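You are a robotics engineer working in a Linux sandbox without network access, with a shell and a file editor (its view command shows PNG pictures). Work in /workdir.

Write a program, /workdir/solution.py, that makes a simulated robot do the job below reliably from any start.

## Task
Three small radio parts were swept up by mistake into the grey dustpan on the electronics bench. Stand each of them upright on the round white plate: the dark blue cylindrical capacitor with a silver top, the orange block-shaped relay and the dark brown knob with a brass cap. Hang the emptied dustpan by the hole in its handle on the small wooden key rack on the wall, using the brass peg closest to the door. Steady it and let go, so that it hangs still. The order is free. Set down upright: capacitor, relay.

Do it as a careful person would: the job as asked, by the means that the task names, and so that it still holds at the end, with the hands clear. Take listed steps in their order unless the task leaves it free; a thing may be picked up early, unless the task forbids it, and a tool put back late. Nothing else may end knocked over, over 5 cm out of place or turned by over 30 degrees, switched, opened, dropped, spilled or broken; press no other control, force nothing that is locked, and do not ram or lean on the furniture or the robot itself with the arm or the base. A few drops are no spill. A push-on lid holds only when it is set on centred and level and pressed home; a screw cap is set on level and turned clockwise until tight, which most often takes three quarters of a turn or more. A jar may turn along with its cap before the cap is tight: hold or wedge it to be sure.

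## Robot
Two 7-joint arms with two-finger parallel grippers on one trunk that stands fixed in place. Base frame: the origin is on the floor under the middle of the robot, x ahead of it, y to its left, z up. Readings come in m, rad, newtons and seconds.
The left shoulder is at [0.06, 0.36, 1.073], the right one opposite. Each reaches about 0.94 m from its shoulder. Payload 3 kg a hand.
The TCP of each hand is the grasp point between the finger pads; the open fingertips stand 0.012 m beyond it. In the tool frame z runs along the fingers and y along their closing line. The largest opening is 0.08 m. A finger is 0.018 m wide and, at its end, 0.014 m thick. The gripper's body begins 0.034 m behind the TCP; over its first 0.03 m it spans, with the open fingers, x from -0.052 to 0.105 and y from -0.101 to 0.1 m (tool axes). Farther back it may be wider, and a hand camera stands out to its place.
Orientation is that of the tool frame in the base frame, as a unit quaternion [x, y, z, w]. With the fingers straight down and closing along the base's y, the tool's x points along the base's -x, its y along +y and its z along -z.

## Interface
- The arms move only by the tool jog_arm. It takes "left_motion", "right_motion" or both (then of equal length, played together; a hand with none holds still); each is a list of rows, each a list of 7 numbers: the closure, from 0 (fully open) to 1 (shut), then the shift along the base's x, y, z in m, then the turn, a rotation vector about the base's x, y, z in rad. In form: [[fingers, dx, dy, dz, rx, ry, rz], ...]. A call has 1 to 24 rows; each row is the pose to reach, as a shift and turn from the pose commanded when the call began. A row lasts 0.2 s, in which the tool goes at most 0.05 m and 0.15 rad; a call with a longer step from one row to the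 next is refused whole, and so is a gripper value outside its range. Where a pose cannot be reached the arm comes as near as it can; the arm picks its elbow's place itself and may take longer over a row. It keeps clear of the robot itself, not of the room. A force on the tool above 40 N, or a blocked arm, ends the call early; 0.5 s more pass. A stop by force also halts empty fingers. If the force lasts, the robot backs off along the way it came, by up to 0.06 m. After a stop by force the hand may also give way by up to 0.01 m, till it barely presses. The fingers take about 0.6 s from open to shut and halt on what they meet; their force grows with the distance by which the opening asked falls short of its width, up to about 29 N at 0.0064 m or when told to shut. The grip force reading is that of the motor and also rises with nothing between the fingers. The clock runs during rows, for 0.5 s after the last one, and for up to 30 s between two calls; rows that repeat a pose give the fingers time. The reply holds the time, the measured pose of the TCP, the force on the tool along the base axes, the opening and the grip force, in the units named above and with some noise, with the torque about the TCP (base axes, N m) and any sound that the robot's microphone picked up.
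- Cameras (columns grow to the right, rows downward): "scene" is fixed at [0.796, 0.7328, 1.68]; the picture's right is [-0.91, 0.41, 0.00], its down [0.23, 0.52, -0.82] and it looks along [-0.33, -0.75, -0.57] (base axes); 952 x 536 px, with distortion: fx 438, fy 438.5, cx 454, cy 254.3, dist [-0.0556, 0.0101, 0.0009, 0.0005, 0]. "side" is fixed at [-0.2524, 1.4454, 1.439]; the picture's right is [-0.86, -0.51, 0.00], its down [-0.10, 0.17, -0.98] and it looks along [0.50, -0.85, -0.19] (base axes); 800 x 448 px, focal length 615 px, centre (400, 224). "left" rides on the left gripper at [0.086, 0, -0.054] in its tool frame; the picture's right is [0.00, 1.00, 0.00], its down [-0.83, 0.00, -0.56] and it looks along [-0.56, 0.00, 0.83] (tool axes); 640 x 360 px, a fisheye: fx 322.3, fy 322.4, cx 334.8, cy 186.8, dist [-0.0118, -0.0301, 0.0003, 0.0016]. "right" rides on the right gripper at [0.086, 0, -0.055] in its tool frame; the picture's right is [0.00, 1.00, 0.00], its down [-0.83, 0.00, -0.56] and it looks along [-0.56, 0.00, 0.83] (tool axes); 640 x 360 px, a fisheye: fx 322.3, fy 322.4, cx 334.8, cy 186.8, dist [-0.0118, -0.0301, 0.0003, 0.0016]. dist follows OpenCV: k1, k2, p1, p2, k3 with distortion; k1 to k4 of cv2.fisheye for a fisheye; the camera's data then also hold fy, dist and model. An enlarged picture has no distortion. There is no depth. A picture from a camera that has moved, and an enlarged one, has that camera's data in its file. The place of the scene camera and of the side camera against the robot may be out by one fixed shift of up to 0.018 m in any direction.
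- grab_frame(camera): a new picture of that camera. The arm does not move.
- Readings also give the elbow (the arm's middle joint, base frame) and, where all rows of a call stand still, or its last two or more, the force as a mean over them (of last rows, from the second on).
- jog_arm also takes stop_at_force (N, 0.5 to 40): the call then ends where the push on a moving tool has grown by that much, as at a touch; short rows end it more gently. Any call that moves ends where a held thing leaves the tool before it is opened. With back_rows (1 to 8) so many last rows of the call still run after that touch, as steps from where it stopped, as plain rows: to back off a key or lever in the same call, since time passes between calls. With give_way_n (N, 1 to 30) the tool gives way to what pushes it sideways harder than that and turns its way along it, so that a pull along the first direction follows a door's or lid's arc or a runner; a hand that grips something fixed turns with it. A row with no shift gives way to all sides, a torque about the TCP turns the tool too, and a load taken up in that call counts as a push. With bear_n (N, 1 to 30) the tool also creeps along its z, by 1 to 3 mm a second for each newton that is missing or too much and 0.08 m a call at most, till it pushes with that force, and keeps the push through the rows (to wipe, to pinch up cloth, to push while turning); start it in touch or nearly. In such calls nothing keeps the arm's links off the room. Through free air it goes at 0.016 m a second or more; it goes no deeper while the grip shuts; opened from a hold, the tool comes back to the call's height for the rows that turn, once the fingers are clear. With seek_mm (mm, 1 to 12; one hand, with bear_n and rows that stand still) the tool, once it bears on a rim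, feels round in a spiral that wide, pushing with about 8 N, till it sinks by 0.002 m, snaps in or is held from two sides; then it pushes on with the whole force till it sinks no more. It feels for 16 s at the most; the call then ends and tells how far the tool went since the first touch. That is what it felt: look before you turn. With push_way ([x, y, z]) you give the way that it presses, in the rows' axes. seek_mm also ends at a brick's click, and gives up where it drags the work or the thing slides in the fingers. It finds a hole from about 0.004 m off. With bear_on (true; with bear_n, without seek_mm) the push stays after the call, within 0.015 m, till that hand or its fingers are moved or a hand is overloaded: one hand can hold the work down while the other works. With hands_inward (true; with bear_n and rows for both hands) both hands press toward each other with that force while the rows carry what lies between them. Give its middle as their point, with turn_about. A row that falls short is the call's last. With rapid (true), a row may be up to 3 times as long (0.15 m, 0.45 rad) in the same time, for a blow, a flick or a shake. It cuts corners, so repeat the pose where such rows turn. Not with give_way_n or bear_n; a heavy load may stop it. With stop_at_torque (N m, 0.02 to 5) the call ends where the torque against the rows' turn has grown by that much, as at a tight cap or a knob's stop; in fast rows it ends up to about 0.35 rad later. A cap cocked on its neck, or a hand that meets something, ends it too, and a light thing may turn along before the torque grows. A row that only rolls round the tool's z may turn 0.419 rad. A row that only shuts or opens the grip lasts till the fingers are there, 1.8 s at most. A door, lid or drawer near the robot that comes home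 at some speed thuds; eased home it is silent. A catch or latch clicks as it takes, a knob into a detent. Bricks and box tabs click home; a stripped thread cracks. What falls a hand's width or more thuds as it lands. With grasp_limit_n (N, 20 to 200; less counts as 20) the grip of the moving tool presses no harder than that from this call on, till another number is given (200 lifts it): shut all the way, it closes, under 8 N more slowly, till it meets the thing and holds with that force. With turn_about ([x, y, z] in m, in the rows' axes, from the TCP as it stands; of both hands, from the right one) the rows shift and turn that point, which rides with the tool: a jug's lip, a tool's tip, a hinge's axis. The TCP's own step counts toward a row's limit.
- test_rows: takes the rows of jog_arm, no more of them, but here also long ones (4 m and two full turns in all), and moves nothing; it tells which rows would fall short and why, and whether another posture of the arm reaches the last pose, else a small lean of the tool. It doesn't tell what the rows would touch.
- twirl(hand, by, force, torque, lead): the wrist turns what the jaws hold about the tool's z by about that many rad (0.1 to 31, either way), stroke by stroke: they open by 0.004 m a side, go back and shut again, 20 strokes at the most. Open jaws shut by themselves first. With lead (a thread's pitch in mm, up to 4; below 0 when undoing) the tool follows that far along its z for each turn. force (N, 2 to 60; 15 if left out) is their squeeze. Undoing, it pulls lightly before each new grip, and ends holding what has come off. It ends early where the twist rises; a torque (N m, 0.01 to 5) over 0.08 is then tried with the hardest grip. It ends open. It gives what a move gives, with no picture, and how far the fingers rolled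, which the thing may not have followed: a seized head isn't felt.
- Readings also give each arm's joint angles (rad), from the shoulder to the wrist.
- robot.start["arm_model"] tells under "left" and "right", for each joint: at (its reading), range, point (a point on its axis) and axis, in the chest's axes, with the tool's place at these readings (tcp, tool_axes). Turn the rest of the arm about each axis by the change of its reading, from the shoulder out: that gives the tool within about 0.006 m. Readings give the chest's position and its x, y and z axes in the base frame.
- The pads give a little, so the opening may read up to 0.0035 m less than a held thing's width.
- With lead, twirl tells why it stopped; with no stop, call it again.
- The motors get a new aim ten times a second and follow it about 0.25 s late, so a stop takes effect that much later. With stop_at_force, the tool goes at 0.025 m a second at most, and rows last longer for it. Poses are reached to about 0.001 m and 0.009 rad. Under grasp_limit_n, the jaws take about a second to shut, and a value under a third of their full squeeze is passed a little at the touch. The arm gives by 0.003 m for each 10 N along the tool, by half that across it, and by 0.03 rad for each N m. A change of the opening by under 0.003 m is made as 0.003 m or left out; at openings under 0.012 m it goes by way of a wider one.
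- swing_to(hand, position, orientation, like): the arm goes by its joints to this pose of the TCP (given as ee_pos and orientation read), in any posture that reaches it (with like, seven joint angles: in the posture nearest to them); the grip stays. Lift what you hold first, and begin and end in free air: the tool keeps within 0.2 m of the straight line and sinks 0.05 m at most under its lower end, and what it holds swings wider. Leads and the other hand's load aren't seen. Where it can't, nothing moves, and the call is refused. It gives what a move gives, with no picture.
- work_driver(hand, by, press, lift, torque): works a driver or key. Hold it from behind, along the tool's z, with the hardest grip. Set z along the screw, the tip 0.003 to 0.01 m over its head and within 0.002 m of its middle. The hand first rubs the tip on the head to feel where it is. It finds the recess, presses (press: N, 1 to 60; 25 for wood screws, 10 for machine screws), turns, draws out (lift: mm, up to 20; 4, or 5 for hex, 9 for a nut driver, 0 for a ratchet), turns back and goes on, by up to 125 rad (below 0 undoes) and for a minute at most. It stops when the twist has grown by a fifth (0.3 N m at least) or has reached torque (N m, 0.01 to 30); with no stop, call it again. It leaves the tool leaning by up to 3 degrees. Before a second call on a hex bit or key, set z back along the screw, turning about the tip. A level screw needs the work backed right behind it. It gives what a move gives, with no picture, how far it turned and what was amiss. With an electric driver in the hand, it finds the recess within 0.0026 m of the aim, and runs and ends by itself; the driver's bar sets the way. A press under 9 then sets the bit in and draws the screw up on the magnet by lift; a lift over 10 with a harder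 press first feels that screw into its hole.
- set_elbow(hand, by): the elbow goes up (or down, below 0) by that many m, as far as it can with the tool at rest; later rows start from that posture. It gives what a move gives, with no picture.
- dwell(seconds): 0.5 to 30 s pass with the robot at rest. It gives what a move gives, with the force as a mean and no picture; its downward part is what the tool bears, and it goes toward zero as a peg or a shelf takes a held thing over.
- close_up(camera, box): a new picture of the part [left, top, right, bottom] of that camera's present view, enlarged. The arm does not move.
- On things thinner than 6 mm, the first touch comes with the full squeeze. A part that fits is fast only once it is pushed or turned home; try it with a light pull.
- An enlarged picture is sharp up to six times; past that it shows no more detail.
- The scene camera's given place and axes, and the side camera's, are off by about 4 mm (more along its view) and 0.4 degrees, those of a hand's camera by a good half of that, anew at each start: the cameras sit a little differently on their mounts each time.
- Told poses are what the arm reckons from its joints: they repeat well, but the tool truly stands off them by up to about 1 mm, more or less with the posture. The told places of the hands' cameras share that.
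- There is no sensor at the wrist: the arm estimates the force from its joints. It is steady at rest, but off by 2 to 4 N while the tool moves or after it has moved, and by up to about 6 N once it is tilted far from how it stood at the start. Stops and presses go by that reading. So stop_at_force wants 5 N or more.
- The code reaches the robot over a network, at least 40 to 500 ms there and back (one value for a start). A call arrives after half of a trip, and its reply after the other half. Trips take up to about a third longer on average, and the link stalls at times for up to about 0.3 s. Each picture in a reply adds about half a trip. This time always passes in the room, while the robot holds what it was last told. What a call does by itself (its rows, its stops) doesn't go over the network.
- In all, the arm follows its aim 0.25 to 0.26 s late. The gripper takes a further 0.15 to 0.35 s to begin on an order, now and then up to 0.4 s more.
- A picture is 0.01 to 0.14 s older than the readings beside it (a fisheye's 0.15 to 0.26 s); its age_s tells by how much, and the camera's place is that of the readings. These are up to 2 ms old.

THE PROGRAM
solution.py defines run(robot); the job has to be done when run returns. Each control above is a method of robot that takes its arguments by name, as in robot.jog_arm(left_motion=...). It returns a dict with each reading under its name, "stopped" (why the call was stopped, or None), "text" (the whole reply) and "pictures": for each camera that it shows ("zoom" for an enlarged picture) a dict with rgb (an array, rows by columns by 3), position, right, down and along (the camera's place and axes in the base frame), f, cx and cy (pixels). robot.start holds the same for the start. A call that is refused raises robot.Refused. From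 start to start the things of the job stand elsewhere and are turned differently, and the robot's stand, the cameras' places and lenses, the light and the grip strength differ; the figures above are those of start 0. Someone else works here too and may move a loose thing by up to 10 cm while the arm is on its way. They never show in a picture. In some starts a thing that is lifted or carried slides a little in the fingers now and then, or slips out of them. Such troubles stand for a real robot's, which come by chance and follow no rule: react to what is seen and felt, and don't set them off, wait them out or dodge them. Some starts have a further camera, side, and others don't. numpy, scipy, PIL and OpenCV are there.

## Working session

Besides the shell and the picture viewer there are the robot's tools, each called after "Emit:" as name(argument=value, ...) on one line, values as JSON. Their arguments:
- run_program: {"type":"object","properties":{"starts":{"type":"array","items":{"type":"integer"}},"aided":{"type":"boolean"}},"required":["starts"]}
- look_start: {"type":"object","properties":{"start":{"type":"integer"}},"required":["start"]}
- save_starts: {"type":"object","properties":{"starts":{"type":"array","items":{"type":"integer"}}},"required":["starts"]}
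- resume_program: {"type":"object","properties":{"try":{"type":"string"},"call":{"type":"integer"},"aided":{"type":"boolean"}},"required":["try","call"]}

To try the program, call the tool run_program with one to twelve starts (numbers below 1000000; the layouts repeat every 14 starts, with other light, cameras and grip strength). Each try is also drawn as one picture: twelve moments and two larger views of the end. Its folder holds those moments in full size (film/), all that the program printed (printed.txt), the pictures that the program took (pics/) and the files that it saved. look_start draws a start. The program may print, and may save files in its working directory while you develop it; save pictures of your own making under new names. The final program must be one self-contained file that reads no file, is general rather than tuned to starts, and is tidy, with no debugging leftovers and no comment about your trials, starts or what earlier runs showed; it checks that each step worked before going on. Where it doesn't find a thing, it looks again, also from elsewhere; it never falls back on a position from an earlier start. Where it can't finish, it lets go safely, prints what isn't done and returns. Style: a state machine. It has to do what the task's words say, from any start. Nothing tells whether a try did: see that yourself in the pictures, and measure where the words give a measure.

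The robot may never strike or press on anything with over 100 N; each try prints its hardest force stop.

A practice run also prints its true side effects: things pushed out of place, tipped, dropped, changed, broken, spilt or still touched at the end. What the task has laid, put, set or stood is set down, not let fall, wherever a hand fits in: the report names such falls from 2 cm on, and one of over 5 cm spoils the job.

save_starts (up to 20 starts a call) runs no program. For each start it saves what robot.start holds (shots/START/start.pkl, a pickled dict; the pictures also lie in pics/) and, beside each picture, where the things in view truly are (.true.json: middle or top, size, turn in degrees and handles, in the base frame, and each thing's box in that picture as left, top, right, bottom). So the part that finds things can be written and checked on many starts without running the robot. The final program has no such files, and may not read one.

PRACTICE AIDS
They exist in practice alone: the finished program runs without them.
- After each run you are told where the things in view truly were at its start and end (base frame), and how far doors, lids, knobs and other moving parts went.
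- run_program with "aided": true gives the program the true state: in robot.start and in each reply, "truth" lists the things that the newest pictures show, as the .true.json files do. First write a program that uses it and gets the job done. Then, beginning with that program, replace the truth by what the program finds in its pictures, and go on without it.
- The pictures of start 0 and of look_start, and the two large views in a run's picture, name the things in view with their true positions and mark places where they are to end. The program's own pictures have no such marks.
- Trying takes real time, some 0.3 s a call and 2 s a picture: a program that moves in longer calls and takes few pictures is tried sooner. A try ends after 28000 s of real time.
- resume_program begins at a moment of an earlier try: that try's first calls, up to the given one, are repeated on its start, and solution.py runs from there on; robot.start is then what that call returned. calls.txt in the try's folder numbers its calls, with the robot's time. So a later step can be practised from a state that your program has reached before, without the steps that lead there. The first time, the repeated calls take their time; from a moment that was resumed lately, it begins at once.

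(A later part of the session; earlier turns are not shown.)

View /workdir/view/fail48.png

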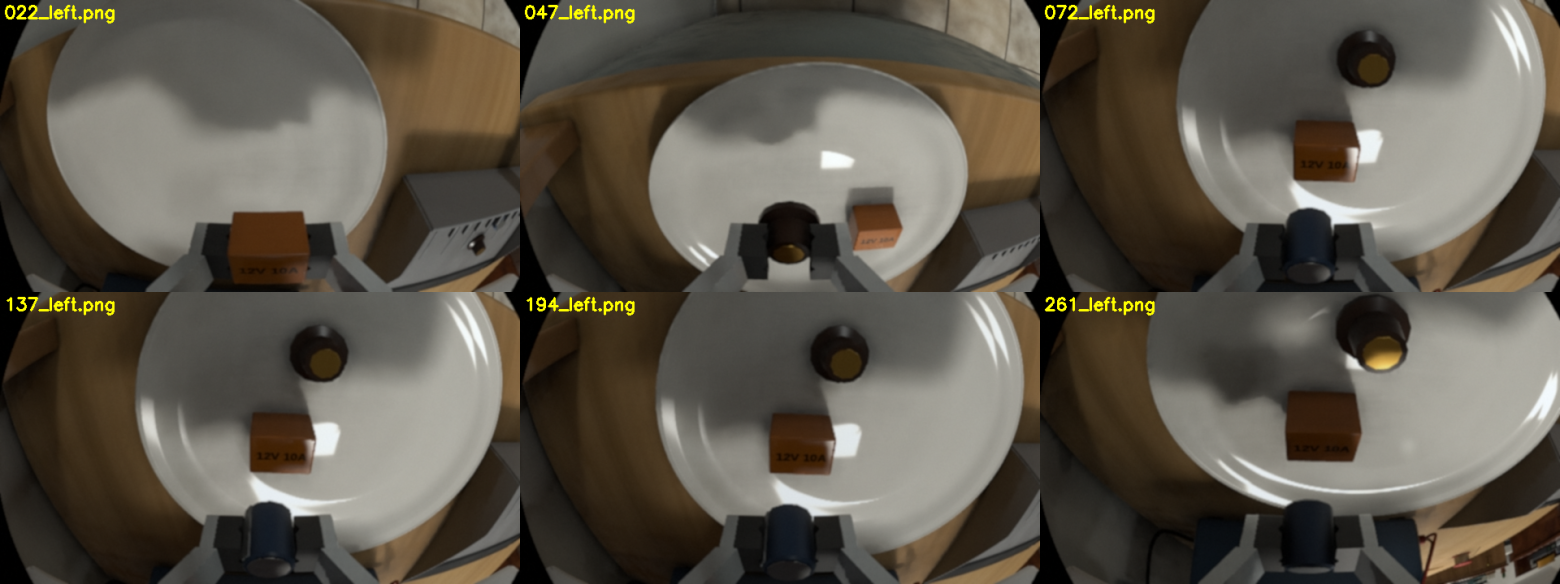

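```bash
cd /workdir && ls && wc -l src/main.py && sed -n 1,420p src/main.py
```

```text
__pycache__
dev
pics
runs
shots
solution.py
src
src_old
start0
view
1693 src/main.py
"""Stand three radio parts from the dustpan on the plate, then hang the dustpan on the key rack.

The job is a state machine (class Job). Every place comes from the hand cameras; the constants
below are only the shapes of the things and of the furniture.
"""
from collections import Counter, defaultdict, namedtuple
from itertools import combinations, islice, product, takewhile

import cv2
import numpy as np
from scipy.spatial import ConvexHull
from scipy.spatial.distance import pdist
from scipy.spatial.transform import Rotation

X, Y, Z = np.eye(3)


# ---------------------------------------------------------------- geometry

def unit(v):
    return v / np.linalg.norm(v, axis=-1, keepdims=True)


def turn(axis, degrees):
    return cv2.Rodrigues(unit(np.asarray(axis, float)) * np.radians(degrees))[0]


def rotvec(matrix):
    return Rotation.from_matrix(matrix).as_rotvec()


def level_distance(a, b):
    return np.linalg.norm((a - b)[..., :2], axis=-1)


def heading(v):
    return np.degrees(np.arctan2(v[1], v[0]))


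class Pose:
    """A place p and an orientation R. Calling it carries local points into the outer frame."""

    def __init__(self, p=(0, 0, 0), R=np.eye(3)):
        self.p, self.R = np.array(p, float), np.array(R, float)

    def __call__(self, points):
        return np.asarray(points, float) @ self.R.T + self.p

    def __mul__(self, other):
        return Pose(self(other.p), self.R @ other.R)

    def inverse(self):
        return Pose(-self.p @ self.R, self.R.T)

    def local(self, points):
        return (np.asarray(points, float) - self.p) @ self.R

    def shifted(self, shift):
        return Pose(self.p + shift, self.R)

    def at_height(self, z):
        return Pose((self.p[0], self.p[1], z), self.R)

    def step_to(self, other):
        """The shift and the rotation vector that lead to the other pose."""
        return np.r_[other.p - self.p, rotvec(other.R @ self.R.T)]

    def stepped(self, step):
        return Pose(self.p + step[:3], cv2.Rodrigues(np.array(step[3:], float))[0] @ self.R)


def line(start, goal, shift, angle):
    """Poses from just after start up to goal, at most shift (m) and angle (rad) apart."""
    step = start.step_to(goal)
    count = int(max(np.linalg.norm(step[:3]) / shift, np.linalg.norm(step[3:]) / angle)) + 1
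    return [start.stepped(step * i / count) for i in range(1, count + 1)]


def circle(radius, z=0.0, count=24):
    angles = np.arange(count) * 2 * np.pi / count
    return np.c_[radius * np.cos(angles), radius * np.sin(angles), np.full(count, z)]


def lattice(*axes):
    return np.stack(np.meshgrid(*axes, indexing="ij"), -1).reshape(-1, len(axes))


def fingers_down(yaw, lean=0.0):
    """Tool orientation with the camera looking toward yaw; a lean makes it look more steeply."""
    return turn(Z, yaw) @ turn(Y, 180 + lean)


def block(x, y, z):
    """A box from its ranges: its centre, then its three half edges."""
    low, high = np.sort([x, y, z]).T
    return np.vstack([(low + high) / 2, np.diag(high - low) / 2])


def placed(pose, boxes):
    boxes = np.reshape(boxes, (-1, 4, 3)) @ pose.R.T
    boxes[:, 0] += pose.p
    return boxes


def corners(box):
    return box[0] + lattice((-1, 1), (-1, 1), (-1, 1)) @ box[1:]


def box_gap(these, those):
    """The least distance between two sets of boxes, by their separating axes."""
    a, b = np.broadcast_arrays(these[:, None], those[None])
    crossed = np.cross(unit(a[:, :, 1:, None]), unit(b[:, :, None, 1:])).reshape(*a.shape[:2], 9, 3)
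    axes = unit(np.concatenate([a[:, :, 1:], b[:, :, 1:], crossed + 1e-9], axis=2))
    spans = np.concatenate([a[:, :, :1] - b[:, :, :1], a[:, :, 1:], b[:, :, 1:]], axis=2)
    lengths = np.abs(axes @ spans.swapaxes(2, 3))
    return (2 * lengths[..., 0] - lengths.sum(axis=3)).max(axis=2).min()


def ball_gap(balls, boxes):
    """The least distance between balls (x, y, z, radius) and boxes."""
    local = np.einsum("nmk,mik->nmi", balls[:, None, :3] - boxes[:, 0], unit(boxes[:, 1:]))
    outside = np.maximum(np.abs(local) - np.linalg.norm(boxes[:, 1:], axis=2), 0)
    return (np.linalg.norm(outside, axis=2) - balls[:, 3:]).min()


def mirrored(points):
    return np.vstack([points, np.multiply(points, (1, -1, 1))])


def tilt(axis):
    """The angle (degrees) between a unit vector and straight up."""
    return np.degrees(np.arccos(np.clip(axis[2], -1, 1)))


# ---------------------------------------------------------------- shapes (m)

# The bench frame has its origin on the floor under the free corner of the bench top;
# x runs along the front edge and y points away from the wall.
BENCH_Z, BENCH_THICKNESS, WALL_Y = 0.86, 0.03, -0.71
FURNITURE = np.array([
    block((0, 2), (WALL_Y, 0), (0, BENCH_Z)),                   # bench
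    block((-3, 3), (-2, WALL_Y), (0, 3)),                       # wall
    block((-1.1, -0.15), (-2, WALL_Y + 0.022), (0, 2.1)),       # door and frame
    block((-0.35, -0.29), (-2, WALL_Y + 0.08), (0.92, 0.98)),   # door knob
    block((0.02, 2), (-2, WALL_Y + 0.28), (1.255, 1.29)),       # shelf
    block((0.02, 0.045), (-2, WALL_Y + 0.115), (0, 1.29)),      # shelf's leg
    block((0.56, 2), (-2, WALL_Y + 0.26), (1.29, 1.6)),         # books
    block((0.25, 1), (-2, WALL_Y + 0.365), (0, 1.01)),          # instruments with their controls
    block((0.29, 1), (-2, WALL_Y + 0.33), (0, 1.1)),            # fan and oscilloscope top
    block((0.56, 2), (WALL_Y, -0.08), (0, 0.92)),               # far end with the tools
])

# The plate's frame lies in the middle of its rim.
PLATE_RADIUS, WELL_RADIUS, PLATE_RIM_Z, PLATE_WELL_Z = 0.1, 0.068, 0.88, 0.866
PLATE_SECTOR = np.vstack([
    placed(Pose((0, 0, PLATE_WELL_Z - PLATE_RIM_Z)), block((0, WELL_RADIUS), (-0.02, 0.02), (-0.006, 0))),
    placed(Pose(PLATE_RADIUS * X, turn(Y, -23)), block((-0.035, 0), (-0.027, 0.027), (-0.005, 0)))])
PLATE_BOXES = np.vstack([placed(Pose(R=turn(Z, yaw)), PLATE_SECTOR) for yaw in range(0, 360, 30)])

# The pan's frame lies under the middle of its back wall, with x toward the lip.
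PAN_LENGTH, PAN_HALF, PAN_HEIGHT, PAN_FLOOR = 0.214, 0.1215, 0.0485, 0.0035
LIP_X, HANDLE_TIP_X = 0.171, -0.127
HOLE, HOLE_RADIUS = np.array([-0.1135, 0, 0.052]), 0.0045
PAN_SOLIDS = [
    mirrored([(-0.002, 0.1205, 0), (0, PAN_HALF, PAN_HEIGHT), (0.05, PAN_HALF, PAN_HEIGHT), (PAN_LENGTH, PAN_HALF, 0)]),
    np.vstack([circle(radius, x, 16)[:, ::-1] + (0.042 - 0.089 * x) * Z for x, radius in (
        (0.009, 0.0118), (-0.06, 0.0117), (-0.118, 0.0101), (-0.122, 0.0086), (HANDLE_TIP_X, 0.002))])]
PAN_BOXES = np.vstack([
    [block((0, PAN_LENGTH), (-PAN_HALF, PAN_HALF), (0, PAN_FLOOR)),
     block((LIP_X, 0.19), (-PAN_HALF, PAN_HALF), (0, 0.006)),               # lip
     block((-0.002, 0.003), (-PAN_HALF, PAN_HALF), (0, PAN_HEIGHT)),        # back wall
     block((0, 0.015), (-PAN_HALF, PAN_HALF), (0.04, PAN_HEIGHT)),          # comb
     block((-0.03, 0.01), (-0.012, 0.012), (0.03, 0.056)),                  # handle
     block((HANDLE_TIP_X, -0.03), (-0.012, 0.012), (0.033, 0.063))],
    *(placed(Pose((0, y, 0)), block((0, length), (-0.002, 0.002), (0, height)))
      for y in (-0.12, 0.12) for length, height in ((0.05, PAN_HEIGHT), (0.1, 0.033), (0.15, 0.018))),
    *(placed(Pose((0.05, y, PAN_HEIGHT), turn(Y, 16)), block((0, 0.16), (-0.002, 0.002), (-0.006, 0)))
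      for y in (-0.12, 0.12))])


def handle_grip(lean):
    """The tool's pose on the handle, in the pan's frame. The camera then sees the hole."""
    return Pose((-0.046, 0, 0.046), fingers_down(0, lean))


# The rack's frame lies in the middle of its board's face, with y up and z out of the wall.
# A peg's frame lies in its tip, with z along it.
ON_WALL = np.c_[-X, Z, Y]
RACK_HALF, RACK_HALF_HEIGHT, RACK_THICKNESS = 0.068, 0.027, 0.012
PEG_RADIUS, PEG_LENGTH = 0.0025, 0.05
PEG_MIDDLE = -PEG_LENGTH / 2 * Z
PEGS = [Pose((x, 0.004, 0.048), turn(X, -12)) for x in (-0.04, 0.04)]
RACK_FACE = (-RACK_HALF, RACK_HALF), (-RACK_HALF_HEIGHT, RACK_HALF_HEIGHT)
RACK_BOX = block(*RACK_FACE, (-RACK_THICKNESS, 0))
RACK_WITH_PEGS = block(*RACK_FACE, (-RACK_THICKNESS, PEG_LENGTH))

# Edges on the side of an open finger that faces the camera, in the tool frame.
FINGER_EDGES = [[(0.011, 0.0474, 0.0085), (0.011, 0.0474, -0.006), (0.011, 0.0378, -0.0152)],
                [(0.011, 0.04, 0.0085), (0.011, 0.0524, 0.0085), (0.011, 0.0524, -0.0058), (0.011, 0.0645, -0.0215)]]


# ---------------------------------------------------------------- arm model

HAND_BOXES = np.array([
    block((-0.021, 0.021), (-0.101, 0.101), (-0.05, -0.034)),    # body
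    block((-0.032, 0.032), (-0.104, 0.104), (-0.105, -0.05)),
    block((-0.053, -0.03), (-0.045, 0.045), (-0.085, -0.048)),   # box on its back
    block((0.075, 0.107), (-0.016, 0.016), (-0.085, -0.052)),    # camera
    block((0.03, 0.1), (-0.025, 0.025), (-0.125, -0.075)),       # camera's bracket
])
FINGER_TIP = 0.012
# A finger from its tip up: half its width, its thickness, and the range along the tool.
FINGER_STEPS = [(0.009, 0.014, (-0.006, FINGER_TIP)), (0.011, 0.02, (-0.016, -0.006)), (0.011, 0.027, (-0.034, -0.016))]


def finger_boxes(opening):
    inner = opening / 2
    return np.array([block((-half, half), (side * inner, side * (inner + thickness)), heights)
                     for half, thickness, heights in FINGER_STEPS for side in (1, -1)])


class Arm:
    """Kinematics of one arm in the base frame."""

    def __init__(self, model, chest):
        self.home = np.array(model["at"])
        self.low, self.high = np.array(model["range"]).T
        self.points = chest(model["point"])
        self.shoulder = self.points[1]
        self.axes = unit(np.array(model["axis"]) @ chest.R.T)
        self.cross = np.array([np.cross(np.eye(3), axis) for axis in self.axes])
        axes = Rotation.from_matrix(np.array(model["tool_axes"]).T).as_matrix()
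        self.tool = chest * Pose(model["tcp"], axes)

    def forward(self, q):
        """The tool's pose, and a point on each joint's axis with that axis."""
        by = (q - self.home)[:, None, None]
        turns = np.eye(3) + np.sin(by) * self.cross + (1 - np.cos(by)) * self.cross @ self.cross
        R, shift = np.eye(3), np.zeros(3)
        points, axes = np.empty((7, 3)), np.empty((7, 3))
        for i in range(7):
            points[i], axes[i] = R @ self.points[i] + shift, R @ self.axes[i]
            R = R @ turns[i]
            shift = points[i] - R @ self.points[i]
        return Pose(shift, R) * self.tool, points, axes

    def jacobian(self, q):
        tool, points, axes = self.forward(q)
        return tool, np.vstack([np.cross(axes, tool.p - points).T, axes.T])

    def solve(self, goal, q, rounds=12):
        """The joint angles near q that reach the goal, or None."""
        for _ in range(rounds):
            tool, jacobian = self.jacobian(q)
            error = tool.step_to(goal)
            if np.abs(error).max() < 5e-4:
                return q
            step = jacobian.T @ np.linalg.solve(jacobian @ jacobian.T + 1e-4 * np.eye(6), error)
            q = np.clip(q + step / max(1, np.abs(step).max() / 0.4), self.low + 0.03, self.high - 0.03)
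        return None

    def untwisting(self, q):
        """Postures, step by step, as the elbow swings back to its highest place with the tool at rest."""
        tool, points, _ = self.forward(q)
        neutral = (self.axes[0, 2] * np.radians(heading(points[5] - self.shoulder)), 0, 0)
        for _ in range(14):
            idle = np.linalg.svd(self.jacobian(q)[1])[2][-1]
            twist = idle[:3] @ (q[:3] - neutral)
            q = self.solve(tool, q - 0.4 * np.sign(twist) * idle)
            if q is None or abs(twist) < 0.35:
                return
            yield q

    def slack(self, q):
        """How far (rad) the posture is from a joint's end or from a stretched elbow."""
        return min((q - self.low).min(), (self.high - q).min(), q[3] - 0.55)

    def balls(self, q):
        """Balls (x, y, z, radius) that cover the arm from its foot to the hand."""
        tool, points, axes = self.forward(q)
        shoulder, upper, elbow, wrist = points[[1, 2, 3, 5]]
        forearm = wrist + axes[4] * ((elbow - wrist) @ axes[4])
        pieces = [(shoulder - np.outer((0.2, 0.1), Z), 0.075),
                  (shoulder + np.outer((-0.07, 0.07), axes[1]), 0.06),
                  (np.linspace(shoulder, upper, 4), 0.075),
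                  (elbow + np.outer((-0.045, 0.045), axes[3]), 0.065),
                  (np.linspace(forearm, wrist, 6), 0.065),
                  (wrist + np.outer((-0.05, 0.05), axes[5]), 0.06),
                  (tool(np.outer((-0.235, -0.18, -0.125), Z)), 0.052),
                  (tool([(0.045, 0, -0.125)]), 0.04)]
        return np.array([(*centre, radius) for centres, radius in pieces for centre in centres])


# ---------------------------------------------------------------- pictures

class View:
    """One picture of a hand camera, with its colours as logarithms."""

    def __init__(self, picture, cast=0):
        axes = np.array([picture["right"], picture["down"], picture["along"]]).T
        self.eye = Pose(picture["position"], Rotation.from_matrix(axes).as_matrix())
        self.focal = np.array([picture["f"], picture.get("fy", picture["f"])])
        self.centre = np.array([picture["cx"], picture["cy"]])
        self.lens = picture["dist"] if picture.get("model") == "fisheye" else None
        rgb = np.asarray(picture["rgb"], np.float32)
        rgb = cv2.GaussianBlur(rgb, None, 1.3 if self.lens is None else 0.7)
        self.tone = (np.log(rgb + 4) - cast).astype(np.float32)
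        self.light = self.tone.mean(axis=2)
        self.red, self.yellow = (self.tone[..., i] - self.tone[..., i + 1] for i in (0, 1))
        self.hidden = np.zeros(self.light.shape, np.uint8)
        self.images = {}

    def hide(self, boxes):
        """Leave out what the boxes cover."""
        for box in boxes:
            hull = cv2.convexHull(np.int32(self.pixels(corners(box))))
            cv2.fillConvexPoly(self.hidden, hull, 1)
            cv2.polylines(self.hidden, [hull], True, 1, int(self.focal[0] / 25))

    def image(self, cue):
        """The image that a cue, a function of the view, makes of this view."""
        if cue not in self.images:
            self.images[cue] = cue(self).astype(np.float32)
            self.images[cue][self.hidden > 0] = np.nan
        return self.images[cue]

    def pixels(self, points):
        local = self.eye.local(points)
        off_axis = np.linalg.norm(local[..., :2], axis=-1, keepdims=True) + 1e-9
        angle = np.minimum(np.arctan2(off_axis, local[..., 2:]), 1.4)
        if self.lens is None:
            radius = np.tan(angle)
        else:
            radius = np.where(angle < 1.1, angle * np.polyval([*self.lens[::-1], 1], angle ** 2), 5)
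        return local[..., :2] * radius / off_axis * self.focal + self.centre

    def read(self, cue, points):
        """A cue's values at a grid of points in the room; NaN where they aren't in view."""
        where = self.pixels(points).astype(np.float32)
        return cv2.remap(self.image(cue), where, None, cv2.INTER_LINEAR, borderValue=[np.nan] * 4)


def ramp(values, zero, one):
    return np.clip((values - zero) / (one - zero), 0, 1)


def share(mask):
    return mask / mask.sum()


def within(x, y, x0, x1, y0, y1, grow=0.0):
    return (x > x0 - grow) & (x < x1 + grow) & (y > y0 - grow) & (y < y1 + grow)


def plane_grid(half, cell):
    ticks = np.arange(-round(half / cell), round(half / cell) + 1) * cell
    return lattice(ticks, ticks, [0.0]).reshape(len(ticks), len(ticks), 3)


def search(views, frame, half, cell, stencil, radius, yaws=(0,)):
    """Slide a stencil of weights for some cues over a square in the frame's xy plane.

    Returns the best pose for each yaw, the best of them first."""
    grid, seen, found = plane_grid(half, cell), {}, []
    for yaw in yaws:
        x, y, _ = np.moveaxis(plane_grid(radius, cell) @ turn(Z, yaw), 2, 0)
        scores = 0
        for cue, weights in stencil(x, y).items():
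            if cue not in seen:
                seen[cue] = np.nan_to_num(np.fmin.reduce([view.read(cue, frame(grid)) for view in views]))
            scores += cv2.filter2D(seen[cue], -1, weights, borderType=cv2.BORDER_CONSTANT)
        found.append((scores.max(), frame * Pose(grid.reshape(-1, 3)[scores.argmax()], turn(Z, yaw))))
    return [pose for _, pose in sorted(found, key=lambda entry: -entry[0])]


def along(corners, spacing):
    """Evenly spaced points on a polyline, and its direction at each."""
    sides = np.diff(corners, axis=0)
    ends = np.r_[0, np.cumsum(np.linalg.norm(sides, axis=1))]
    at = np.arange(spacing / 2, ends[-1], spacing)
    side = np.searchsorted(ends, at) - 1
    ways = unit(sides[side])
    return np.asarray(corners)[side] + ways * (at - ends[side])[:, None], ways


def silhouette(solids, spacing):
    """The outline of some convex solids, as a function of the eye's place in their frame."""
    middle = np.vstack(solids).mean(axis=0)

    def outline(eye):
        ahead = unit(middle - eye)
        right = unit(np.cross(ahead, np.eye(3)[np.abs(ahead).argmin()]))
        screen = np.c_[right, np.cross(right, ahead)]

        def flat(points):
            return (points - eye) @ screen / ((points - eye) @ ahead)[:, None]

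        hulls, pieces = [ConvexHull(flat(solid)) for solid in solids], []
        for solid, hull in zip(solids, hulls):
            points, ways = along(solid[np.r_[hull.vertices, hull.vertices[0]]], spacing)
            free = np.ones(len(points), bool)
            for other in hulls:
                if other is not hull:
                    free &= (flat(points) @ other.equations[:, :2].T + other.equations[:, 2]).max(axis=1) > 0
            pieces.append(np.c_[points, ways][free])
        return np.hsplit(np.vstack(pieces), 2)

    return outline


def nearest_edges(view, cue, outline, pose, reach):
    """For points on an outline: their normals, and the distance and contrast of an edge within reach.

    A cue with one channel has to fall from the inside outward; in colour any change counts."""
    points, ways = outline(pose.local(view.eye.p))
    points = pose(points)
    normals = unit(np.cross(ways @ pose.R.T, view.eye.p - points))
    offsets = np.linspace(-reach, reach, 25)
    pixel = np.linalg.norm(view.eye.p - points, axis=1, keepdims=True) / view.focal[0]
    span = np.maximum(reach / 8, (2.5 if view.lens is None else 1.3) * pixel)
```

```bash
cd /workdir && sed -n 420,860p src/main.py
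```

```text
    span = np.maximum(reach / 8, (2.5 if view.lens is None else 1.3) * pixel)
    inner, outer = (view.read(cue, points[:, None] + normals[:, None] * (offsets + side)[..., None])
                    for side in (-span, span))
    fall = np.nan_to_num(inner - outer)
    if fall.ndim == 3:
        fall = np.linalg.norm(fall, axis=2)
    peak = (fall * (1 - 0.5 * (offsets / reach) ** 2)).argmax(axis=1)
    return points, normals, offsets[peak], fall[np.arange(len(peak)), peak]


def fit(views, cue, outline, pose, moves, reaches, contrast):
    """Draw an outline onto the edges that the views show.

    moves holds the steps (shift, rotation vector) by which the pose may change. Returns the
    pose and its support: the share of the outline that lies on an edge of that contrast."""
    for reach in reaches:
        edges = [nearest_edges(view, cue, outline, pose, reach) for view in views]
        points, normals, offsets, fall = map(np.concatenate, zip(*edges))
        strength = ramp(fall, contrast / 3, contrast)
        slopes = np.c_[normals, np.cross(points - pose.p, normals)] @ moves.T
        damping = 0.002 * slopes.T @ slopes + 1e-9 * np.eye(len(moves))
        misses = offsets
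        for scale in (1, 0.5, 0.3, 0.2, 0.2):
            weighted = slopes.T * strength / (1 + (misses / (scale * reach)) ** 2) ** 2
            amounts = np.linalg.solve(weighted @ slopes + damping, weighted @ offsets)
            misses = offsets - slopes @ amounts
        pose = pose.stepped(amounts @ moves)
    return pose, np.mean(strength * ramp(np.abs(misses), 0.6 * reach, 0.15 * reach))


def best_fit(views, cue, outline, guesses, moves, reaches, contrast):
    return max((fit(views, cue, outline, guess, moves, reaches, contrast) for guess in guesses),
               key=lambda found: found[1])


def own_moves(pose, which):
    """Some of the six steps along and about a pose's own axes."""
    return np.kron(np.eye(2), pose.R.T)[which]


SLIDE, SLIDE_AND_TURN = np.eye(6)[:2], np.eye(6)[[0, 1, 5]]


# ---------------------------------------------------------------- cues

def tone(view):
    return view.tone


def light(view):
    return view.light - np.percentile(view.light, 70)


def warmth(view):
    return view.red + view.yellow


def wood(view):
    return ramp(warmth(view), 0.08, 0.36) * ramp(view.yellow, 0.05, 0.14)


def pale_wood(view):
    return view.image(wood) * ramp(view.yellow - view.red, -0.08, 0)


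def grey(view):
    return 0.5 - view.image(wood)


def white(view):
    return view.image(light) + view.image(grey)


def grey_shade(view):
    return (1 - view.image(wood)) * np.clip(view.light - np.median(view.light), -0.4, 0.4)


def dark_wood(view):
    return ramp(view.red, 0.12, 0.3)


def gleam(view):
    return ramp(view.yellow - view.red, 0, 0.7)


def blue(view):
    return ramp(warmth(view), -0.09, -0.23)


def orange(view):
    return ramp(view.red, 0.33, 0.42) * ramp(view.yellow, 0.35, 0.5)


def brass(view):
    return ramp(view.yellow - view.red, 0.25, 0.4) * ramp(view.red, 0.4, 0.3)


def rusty(view):
    return ramp(view.red, 0.08, 0.18) * ramp(view.red - view.yellow, -0.07, 0.02) * ramp(view.red, 0.7, 0.6)


def brown(view):
    return np.maximum(rusty(view) * ramp(light(view), -0.2, -0.5) * (1 - orange(view)), brass(view))


def warm(view):
    return np.maximum.reduce([rusty(view), orange(view), brass(view)])


# ---------------------------------------------------------------- finding things

def colour_cast(picture):
    """The tint of the picture's bright grey things."""
    view = View(picture)
    bright = view.light > np.percentile(view.light, 65)
    neutral = view.tone[bright & (warmth(view) <= np.percentile(warmth(view)[bright], 40))]
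    return np.median(neutral - neutral.mean(axis=1, keepdims=True), axis=0)


def mount_offset(view, tool):
    """How far the camera sits off its given place (tool axes), told by the open fingers."""
    edges = np.concatenate([along(np.multiply(edge, (1, side, 1)), 0.001)
                            for edge in FINGER_EDGES for side in (1, -1)], axis=1)
    across = np.arange(-3, 4) * 0.002
    guesses = [tool.shifted(view.eye.R @ shift) for shift in lattice(across, across, (-0.005, 0, 0.005))]
    pose, support = best_fit([view], tone, lambda eye: edges, guesses, np.eye(6)[:3], (0.002, 0.0015, 0.001), 0.25)
    return (tool.p - pose.p) @ tool.R, support


def find_bench(views):
    """The bench frame, from the two edges of the wooden top that meet at its free corner."""
    def stencil(x, y):
        top = within(x, y, 0, 0.8, -0.5, 0)
        rim = top & ((x < 0.04) | (y > -0.04))
        beside = within(x, y, -0.05, 0.8, -0.5, 0.05) & ~top
        return {pale_wood: share(rim) - share(beside) - share(within(x, y, -0.3, 0, -0.4, 0))}

    def outline(eye):
        heights = BENCH_Z - BENCH_THICKNESS * np.array([eye[1] > 0, eye[0] < 0])
        front = along(np.array([(0.7, 0, 0), (0, 0, 0)]) + heights[0] * Z, 0.01)
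        end = along(np.array([(0, 0, 0), (0, -0.5, 0)]) + heights[1] * Z, 0.01)
        return np.concatenate([front, end], axis=1)

    guesses = search(views, Pose((0.4, 0, BENCH_Z)), 1.1, 0.0125, stencil, 0.82, range(0, 360, 4))
    guesses = [pose.at_height(0) for pose in guesses[:12]]
    return max((best_fit([view], pale_wood, outline, guesses, SLIDE_AND_TURN, (0.04, 0.03, 0.02, 0.01), 0.3)
                for view in views), key=lambda found: found[1])


def find_plate(view, bench):
    def stencil(x, y):
        radius = np.hypot(x, y)
        return {white: share(radius < PLATE_RADIUS - 0.005) - share(abs(radius - PLATE_RADIUS - 0.012) < 0.008)}

    guesses = search([view], bench * Pose((0.15, -0.35, PLATE_RIM_Z)), 0.4, 0.005, stencil, 0.125)
    outline = silhouette([circle(PLATE_RADIUS, count=72)], 0.008)
    return best_fit([view], white, outline, guesses, SLIDE, (0.015, 0.008, 0.006), 0.4)


def plate_tint(view, plate):
    """What is left of the colour cast, told by the white plate."""
    seen = np.nanmedian(view.read(tone, plate(plane_grid(0.05, 0.005))).reshape(-1, 3), axis=0)
    return np.nan_to_num(seen - seen.mean())


def find_pan(view, bench):
    def stencil(x, y):
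        tray, lip = (within(x, y, x0, x1, -PAN_HALF, PAN_HALF) for x0, x1 in ((0, LIP_X), (LIP_X, PAN_LENGTH)))
        whole = tray | lip | within(x, y, HANDLE_TIP_X, 0, -0.02, 0.02)
        around = within(x, y, 0, PAN_LENGTH, -PAN_HALF, PAN_HALF, 0.035) & ~whole
        return {grey: share(whole) - share(around), grey_shade: share(tray & (x > 0.1)) - share(lip)}

    frame = bench * Pose((0.15, -0.25, BENCH_Z + 0.01))
    guesses = search([view], frame, 0.45, 0.0075, stencil, 0.3, range(0, 360, 5))
    guesses = [pose.at_height(BENCH_Z) for pose in guesses[:4]]
    outline = silhouette(PAN_SOLIDS, 0.006)
    return best_fit([view], grey, outline, guesses, SLIDE_AND_TURN, (0.03, 0.02, 0.012, 0.008, 0.006), 0.4)


def find_rack(view, bench):
    def stencil(x, y):
        board, wider = (within(x, y, -RACK_HALF, RACK_HALF, -RACK_HALF_HEIGHT, RACK_HALF_HEIGHT, grow)
                        for grow in (0, 0.012))
        return {dark_wood: share(board) - share(wider & ~board)}

    wall = bench * Pose((0, WALL_Y + RACK_THICKNESS, 1.35), ON_WALL)
    guesses = search([view], wall, 0.4, 0.004, stencil, 0.09)
    outline = silhouette([corners(RACK_BOX)], 0.004)
    return best_fit([view], dark_wood, outline, guesses, own_moves(wall, [0, 1]), (0.012, 0.008, 0.006), 0.5)


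def peg_by_door(view, rack):
    """Of the rack's pegs, the one on the side where the wall gives way to the wooden door."""
    def door_share(peg):
        beside = plane_grid(0.03, 0.005) + (np.sign(peg.p[0]) * (RACK_HALF + 0.07), 0.04, 0)
        return np.nan_to_num(view.read(dark_wood, rack(beside))).mean()

    return rack * max(PEGS, key=door_share)


def refit_peg(views, peg, spread):
    """The peg's pose near the given one. Only two views or more can tell its distance."""
    outline = silhouette([circle(PEG_RADIUS)], 0.0005)
    moves = own_moves(peg, [0, 1, 2] if len(views) > 1 else [0, 1])
    ticks = np.arange(-spread, spread + 1e-4, 0.003)
    guesses = [peg.stepped(amounts @ moves) for amounts in lattice(*[ticks] * len(moves))]
    return best_fit(views, gleam, outline, guesses, moves, (0.0025, 0.0015, 0.0012), 0.3)


def pan_from_behind(eye):
    """The outline of the pan's handle and back wall, all that the hand which holds it sees."""
    pieces = [np.hstack(silhouette([solid], spacing)(eye)) for solid, spacing in zip(PAN_SOLIDS, (0.004, 0.0012))]
    return np.hsplit(np.vstack([piece[piece[:, 0] < end] for piece, end in zip(pieces, (0, -0.065))]), 2)


def refit_held_pan(view, tool, pan):
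    """The pose of the pan in the fingers, where it may have swung or slid."""
    guesses = [tool * Pose(R=turn(Y, swing)) * tool.inverse() * pan * Pose(slide * X)
               for swing, slide in product(range(-16, 33, 8), (-0.008, 0, 0.008, 0.016))]
    moves = own_moves(tool, [0, 1, 2, 4])
    guesses += [fit([view], tone, pan_from_behind, guess, moves, (0.008, 0.005), 0.25)[0] for guess in guesses]
    pan = best_fit([view], tone, pan_from_behind, guesses, moves, (0.003, 0.002, 0.0015), 0.25)[0]
    return fit([view], tone, pan_from_behind, pan, np.eye(6), (0.003, 0.002, 0.0015), 0.25)


# ---------------------------------------------------------------- the radio parts

class Kind:
    """One of the radio parts. Its frame lies in its middle, with z up when it stands upright.

    The cue colour tells it from other things; the cue body also takes in its shaded and shiny
    faces. The rests are the ways in which it can lie."""

    def __init__(self, name, colour, body, solids, rests):
        self.name, self.colour, self.body, self.solids, self.rests = name, colour, body, solids, rests
        self.outline = silhouette(solids, 0.0015)
        self.points = np.vstack(solids)
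        self.box = block(*zip(self.points.min(axis=0), self.points.max(axis=0)))

    def rolls(self, pose):
        """Whether it is round and, at that pose, lies on its side."""
        return self is not RELAY and abs(pose.R[2, 2]) < 0.7


CAPACITOR = Kind("capacitor", blue, blue,
                 [np.r_[circle(0.0095, -0.0125), circle(0.0095, 0.0115), circle(0.0082, 0.013)]],
                 [turn(X, 0), turn(X, 90), turn(X, 180)])
RELAY = Kind("relay", orange, warm,
             [lattice((-0.0139, 0.0139), (-0.0099, 0.0099), (-0.0109, 0.0109))],
             [turn(X, 0), turn(X, 90), turn(Y, 90), turn(X, 180)])
KNOB = Kind("knob", brown, warm,
            [np.r_[circle(0.0128, -0.008), circle(0.0128, -0.006)],
             np.r_[circle(0.008, -0.006), circle(0.008, 0.0075)]],
            [turn(X, 0), turn(X, 110), turn(X, 180)])
PARTS = (RELAY, KNOB, CAPACITOR)


def colour_spots(kind, views, frame, half, weight):
    """The places on a level plane where the views show a spot of the part's colour, and their scores."""
    grid = frame(plane_grid(half, 0.002))
    seen = np.array([view.read(kind.colour, grid) for view in views])
    colour = (np.nansum(seen, axis=0) / np.maximum(np.isfinite(seen).sum(axis=0), 1)).astype(np.float32)
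    scores = (cv2.GaussianBlur(colour, None, 4) - 1.5 * cv2.GaussianBlur(colour, None, 12)) * weight(grid)
    peaks = (scores == cv2.dilate(scores, np.ones((5, 5)))) & (scores > 0)
    return grid[peaks], scores[peaks]


def end_face(kind, view, pose, end):
    """Whether the top (end 1) or bottom (-1) face bears the top's mark: -1 to 1, 0 if unseen."""
    facing = ramp(end * pose.R[:, 2] @ unit(view.eye.p - pose.p), 0.2, 0.45)
    size = (0.01, 0.0045, 0) if kind is RELAY else (0.004, 0.004, 0)
    patch = pose(plane_grid(1, 0.05) * size + end * kind.solids[-1][:, 2].max() * Z)
    shade = view.read(light, patch)
    if kind is KNOB or np.isnan(shade).any():
        return 0.0
    if kind is RELAY:
        strokes = cv2.morphologyEx(shade, cv2.MORPH_CLOSE, np.ones((13, 25))) - shade > 0.15
        printed = ramp(strokes.mean(), 0.03, 0.12)
        return facing * (printed - (1 - printed) * view.read(orange, patch).mean())
    ground = np.median(np.nan_to_num(view.read(warmth, pose.p + circle(0.02)[None]))) * kind.rolls(pose)
    silver = ramp(np.median(view.read(warmth, patch)) - ground / 2, -0.32, -0.12)
    glare = ramp(np.median(shade), 0.2, 0.4)
    return facing * (1 - glare) * (2 * silver - 1)


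def judge_part(kind, views, pose):
    """A pose's support, with a little play for each view, and its score with the marks on its ends."""
    seen, supports = zip(*(fit([view], tone, kind.outline, pose, SLIDE, (0.003, 0.002), 0.25) for view in views))
    marks = sum(end_face(kind, view, there, 1) - max(0, end_face(kind, view, there, -1))
                for view, there in zip(views, seen))
    return np.mean(supports) * np.array([1, 1 + 0.45 * np.clip(marks, -1, 1)])


def refit_part(kind, views, pose):
    """A part's pose near a given level one, with its support and score. It leans only if that fits clearly better."""
    moves = SLIDE if kind is not RELAY and abs(pose.R[2, 2]) > 0.99 else SLIDE_AND_TURN
    pose = fit(views, kind.body, kind.outline, pose, moves, (0.01, 0.006), 0.5)[0]
    level = fit(views, tone, kind.outline, pose, moves, (0.004, 0.003, 0.0025), 0.25)[0]
    moves, doubt = (np.eye(6), 0.6) if len(views) > 1 else (np.eye(6)[[0, 1, 3, 4]], 1.5)
    leaning = fit(views, tone, kind.outline, level, moves, (0.003, 0.003, 0.0025, 0.002), 0.25)[0]
    step = level.step_to(leaning)
    trust = 1 - doubt * np.linalg.norm(step[3:5]) - 20 * abs(step[2])
    return max((level, *judge_part(kind, views, level)), (leaning, *trust * judge_part(kind, views, leaning)),
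               key=lambda found: found[1])


def read_part(kind, views, place, floor):
    """The likeliest pose of a part that rests near the place, its support and its lead over others."""
    found = []
    for rest in kind.rests:
        middle = (*place[:2], floor - (kind.points @ rest[2]).min())
        span = 360 if abs(rest[2, 2]) < 0.99 else 180 if kind is RELAY else 1
        for yaw in range(0, span, 30):
            found.append(refit_part(kind, views, Pose(middle, turn(Z, yaw) @ rest)))
    pose, support, score = max(found, key=lambda entry: entry[2])
    rival = max(score for other, _, score in found if other.R[:, 2] @ pose.R[:, 2] < 0.8)
    return pose, support, score - rival


# ---------------------------------------------------------------- what is known of the room

class Scene:
    """Where the things were last seen, and the boxes that the arms keep clear of."""

    def __init__(self):
        self.bench = self.plate = self.pan = self.peg = None
        self.pan_hangs = False
        self.parts = {}
        self.decoys = defaultdict(list)
        self.obstacles = {}

    def boxes(self, ignore=None):
        return np.vstack([boxes for name, boxes in self.obstacles.items() if name != ignore])

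    def note(self, part, pose):
        self.parts[part] = pose
        self.obstacles[part] = placed(pose, part.box)

    def forget(self, part):
        self.parts.pop(part, None)
        self.obstacles.pop(part, None)

    def down(self, yaw, lean=0.0):
        return self.bench.R @ fingers_down(yaw, lean)

    def from_plate(self, points):
        return level_distance(points, self.plate.p)

    def over_plate(self, points):
        return self.from_plate(points) < PLATE_RADIUS

    def in_pan(self, points):
        x, y, _ = np.moveaxis(self.pan.local(points), -1, 0)
        return within(x, y, 0, PAN_LENGTH - 0.01, -PAN_HALF, PAN_HALF) & (not self.pan_hangs)

    def floor(self, point):
        """The height of whatever a part at that point rests on."""
        if self.over_plate(point):
            return np.interp(self.from_plate(point), (WELL_RADIUS, PLATE_RADIUS), (PLATE_WELL_Z, PLATE_RIM_Z))
        return BENCH_Z + PAN_FLOOR * self.in_pan(point)

    def likely(self, points):
        """How likely a part is at these points: most in the pan or on the plate, less on the free bench top."""
        x, y, _ = np.moveaxis(self.bench.local(points), -1, 0)
        weights = 0.4 * (within(x, y, 0, 0.235, -0.59, 0) | within(x, y, 0, 0.55, -0.33, 0))
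        weights[(self.from_plate(points) < PLATE_RADIUS - 0.01) | self.in_pan(points)] = 1
        return weights

    def spot(self, part, views, near=None):
        """The part's likeliest place in the views, on the whole bench or near a point; None if it has none.

        A spot counts for less each time that it has proved to be something else, and so do the
        relay's shaded faces, which have the knob's colour."""
        if near is None:
            frame = self.bench * Pose((0.24, -0.3, BENCH_Z + 0.015))
            places, scores = colour_spots(part, views, frame, 0.36, self.likely)
        else:
            places, scores = colour_spots(part, views, Pose(near), 0.06, lambda grid: self.likely(grid) > 0)
        for decoy in self.decoys[part]:
            scores[level_distance(places, decoy) < 0.02] *= 0.25
        if part is KNOB and RELAY in self.parts:
            scores *= ramp(level_distance(places, self.parts[RELAY].p), 0.017, 0.027)
        if len(scores): log('   spot', part.name, places[scores.argmax()], np.sort(scores)[:-3:-1])  #DBG
        return places[scores.argmax()] if scores.max(initial=0) > 0.03 else None


# ---------------------------------------------------------------- the robot

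class Trouble(Exception):
    """A step didn't work; the state machine decides what follows."""


Way = namedtuple("Way", "option path posture")
NO_BOXES = np.zeros((0, 4, 3))


class Hand:
    """One arm with its gripper and camera. Its ways are checked against the scene's obstacles."""

    OPENING = 0.08

    def __init__(self, rig, scene, name):
        self.rig, self.scene, self.name = rig, scene, name
        self.random = np.random.default_rng(0)
        start = rig.robot.start
        self.arm = Arm(start["arm_model"][name], Pose(start["chest position"], np.array(start["chest axes"]).T))
        self.closure = 0.0
        self.load = NO_BOXES
        self.cast, self.offset, self.offset_support = colour_cast(start["pictures"][name]), np.zeros(3), 0.6
        self.calibrate(start["pictures"][name])
        self.finder = self.view(start["pictures"][name])
        self.finder.eye = self.pose.inverse() * self.finder.eye

    def reading(self, what):
        return np.array(self.rig.reading[f"{self.name}_{what}"])

    @property
    def pose(self):
        return Pose(self.reading("ee_pos"), Rotation.from_quat(self.reading("orientation")).as_matrix())

    @property
    def joints(self):
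        return self.reading("joint angles")

    @property
    def width(self):
        return float(self.reading("gripper_width"))

    @property
    def holding(self):
        return self.closure == 1 and self.width > 0.008

    @property
    def other(self):
        return self.rig.left if self is self.rig.right else self.rig.right

    def calibrate(self, picture):
        offset, support = mount_offset(View(picture), self.pose)
        log('calibrate', self.name, offset * 1e3, round(support, 2))  #DBG
        if support > self.offset_support:
            self.offset, self.offset_support = offset, support
```

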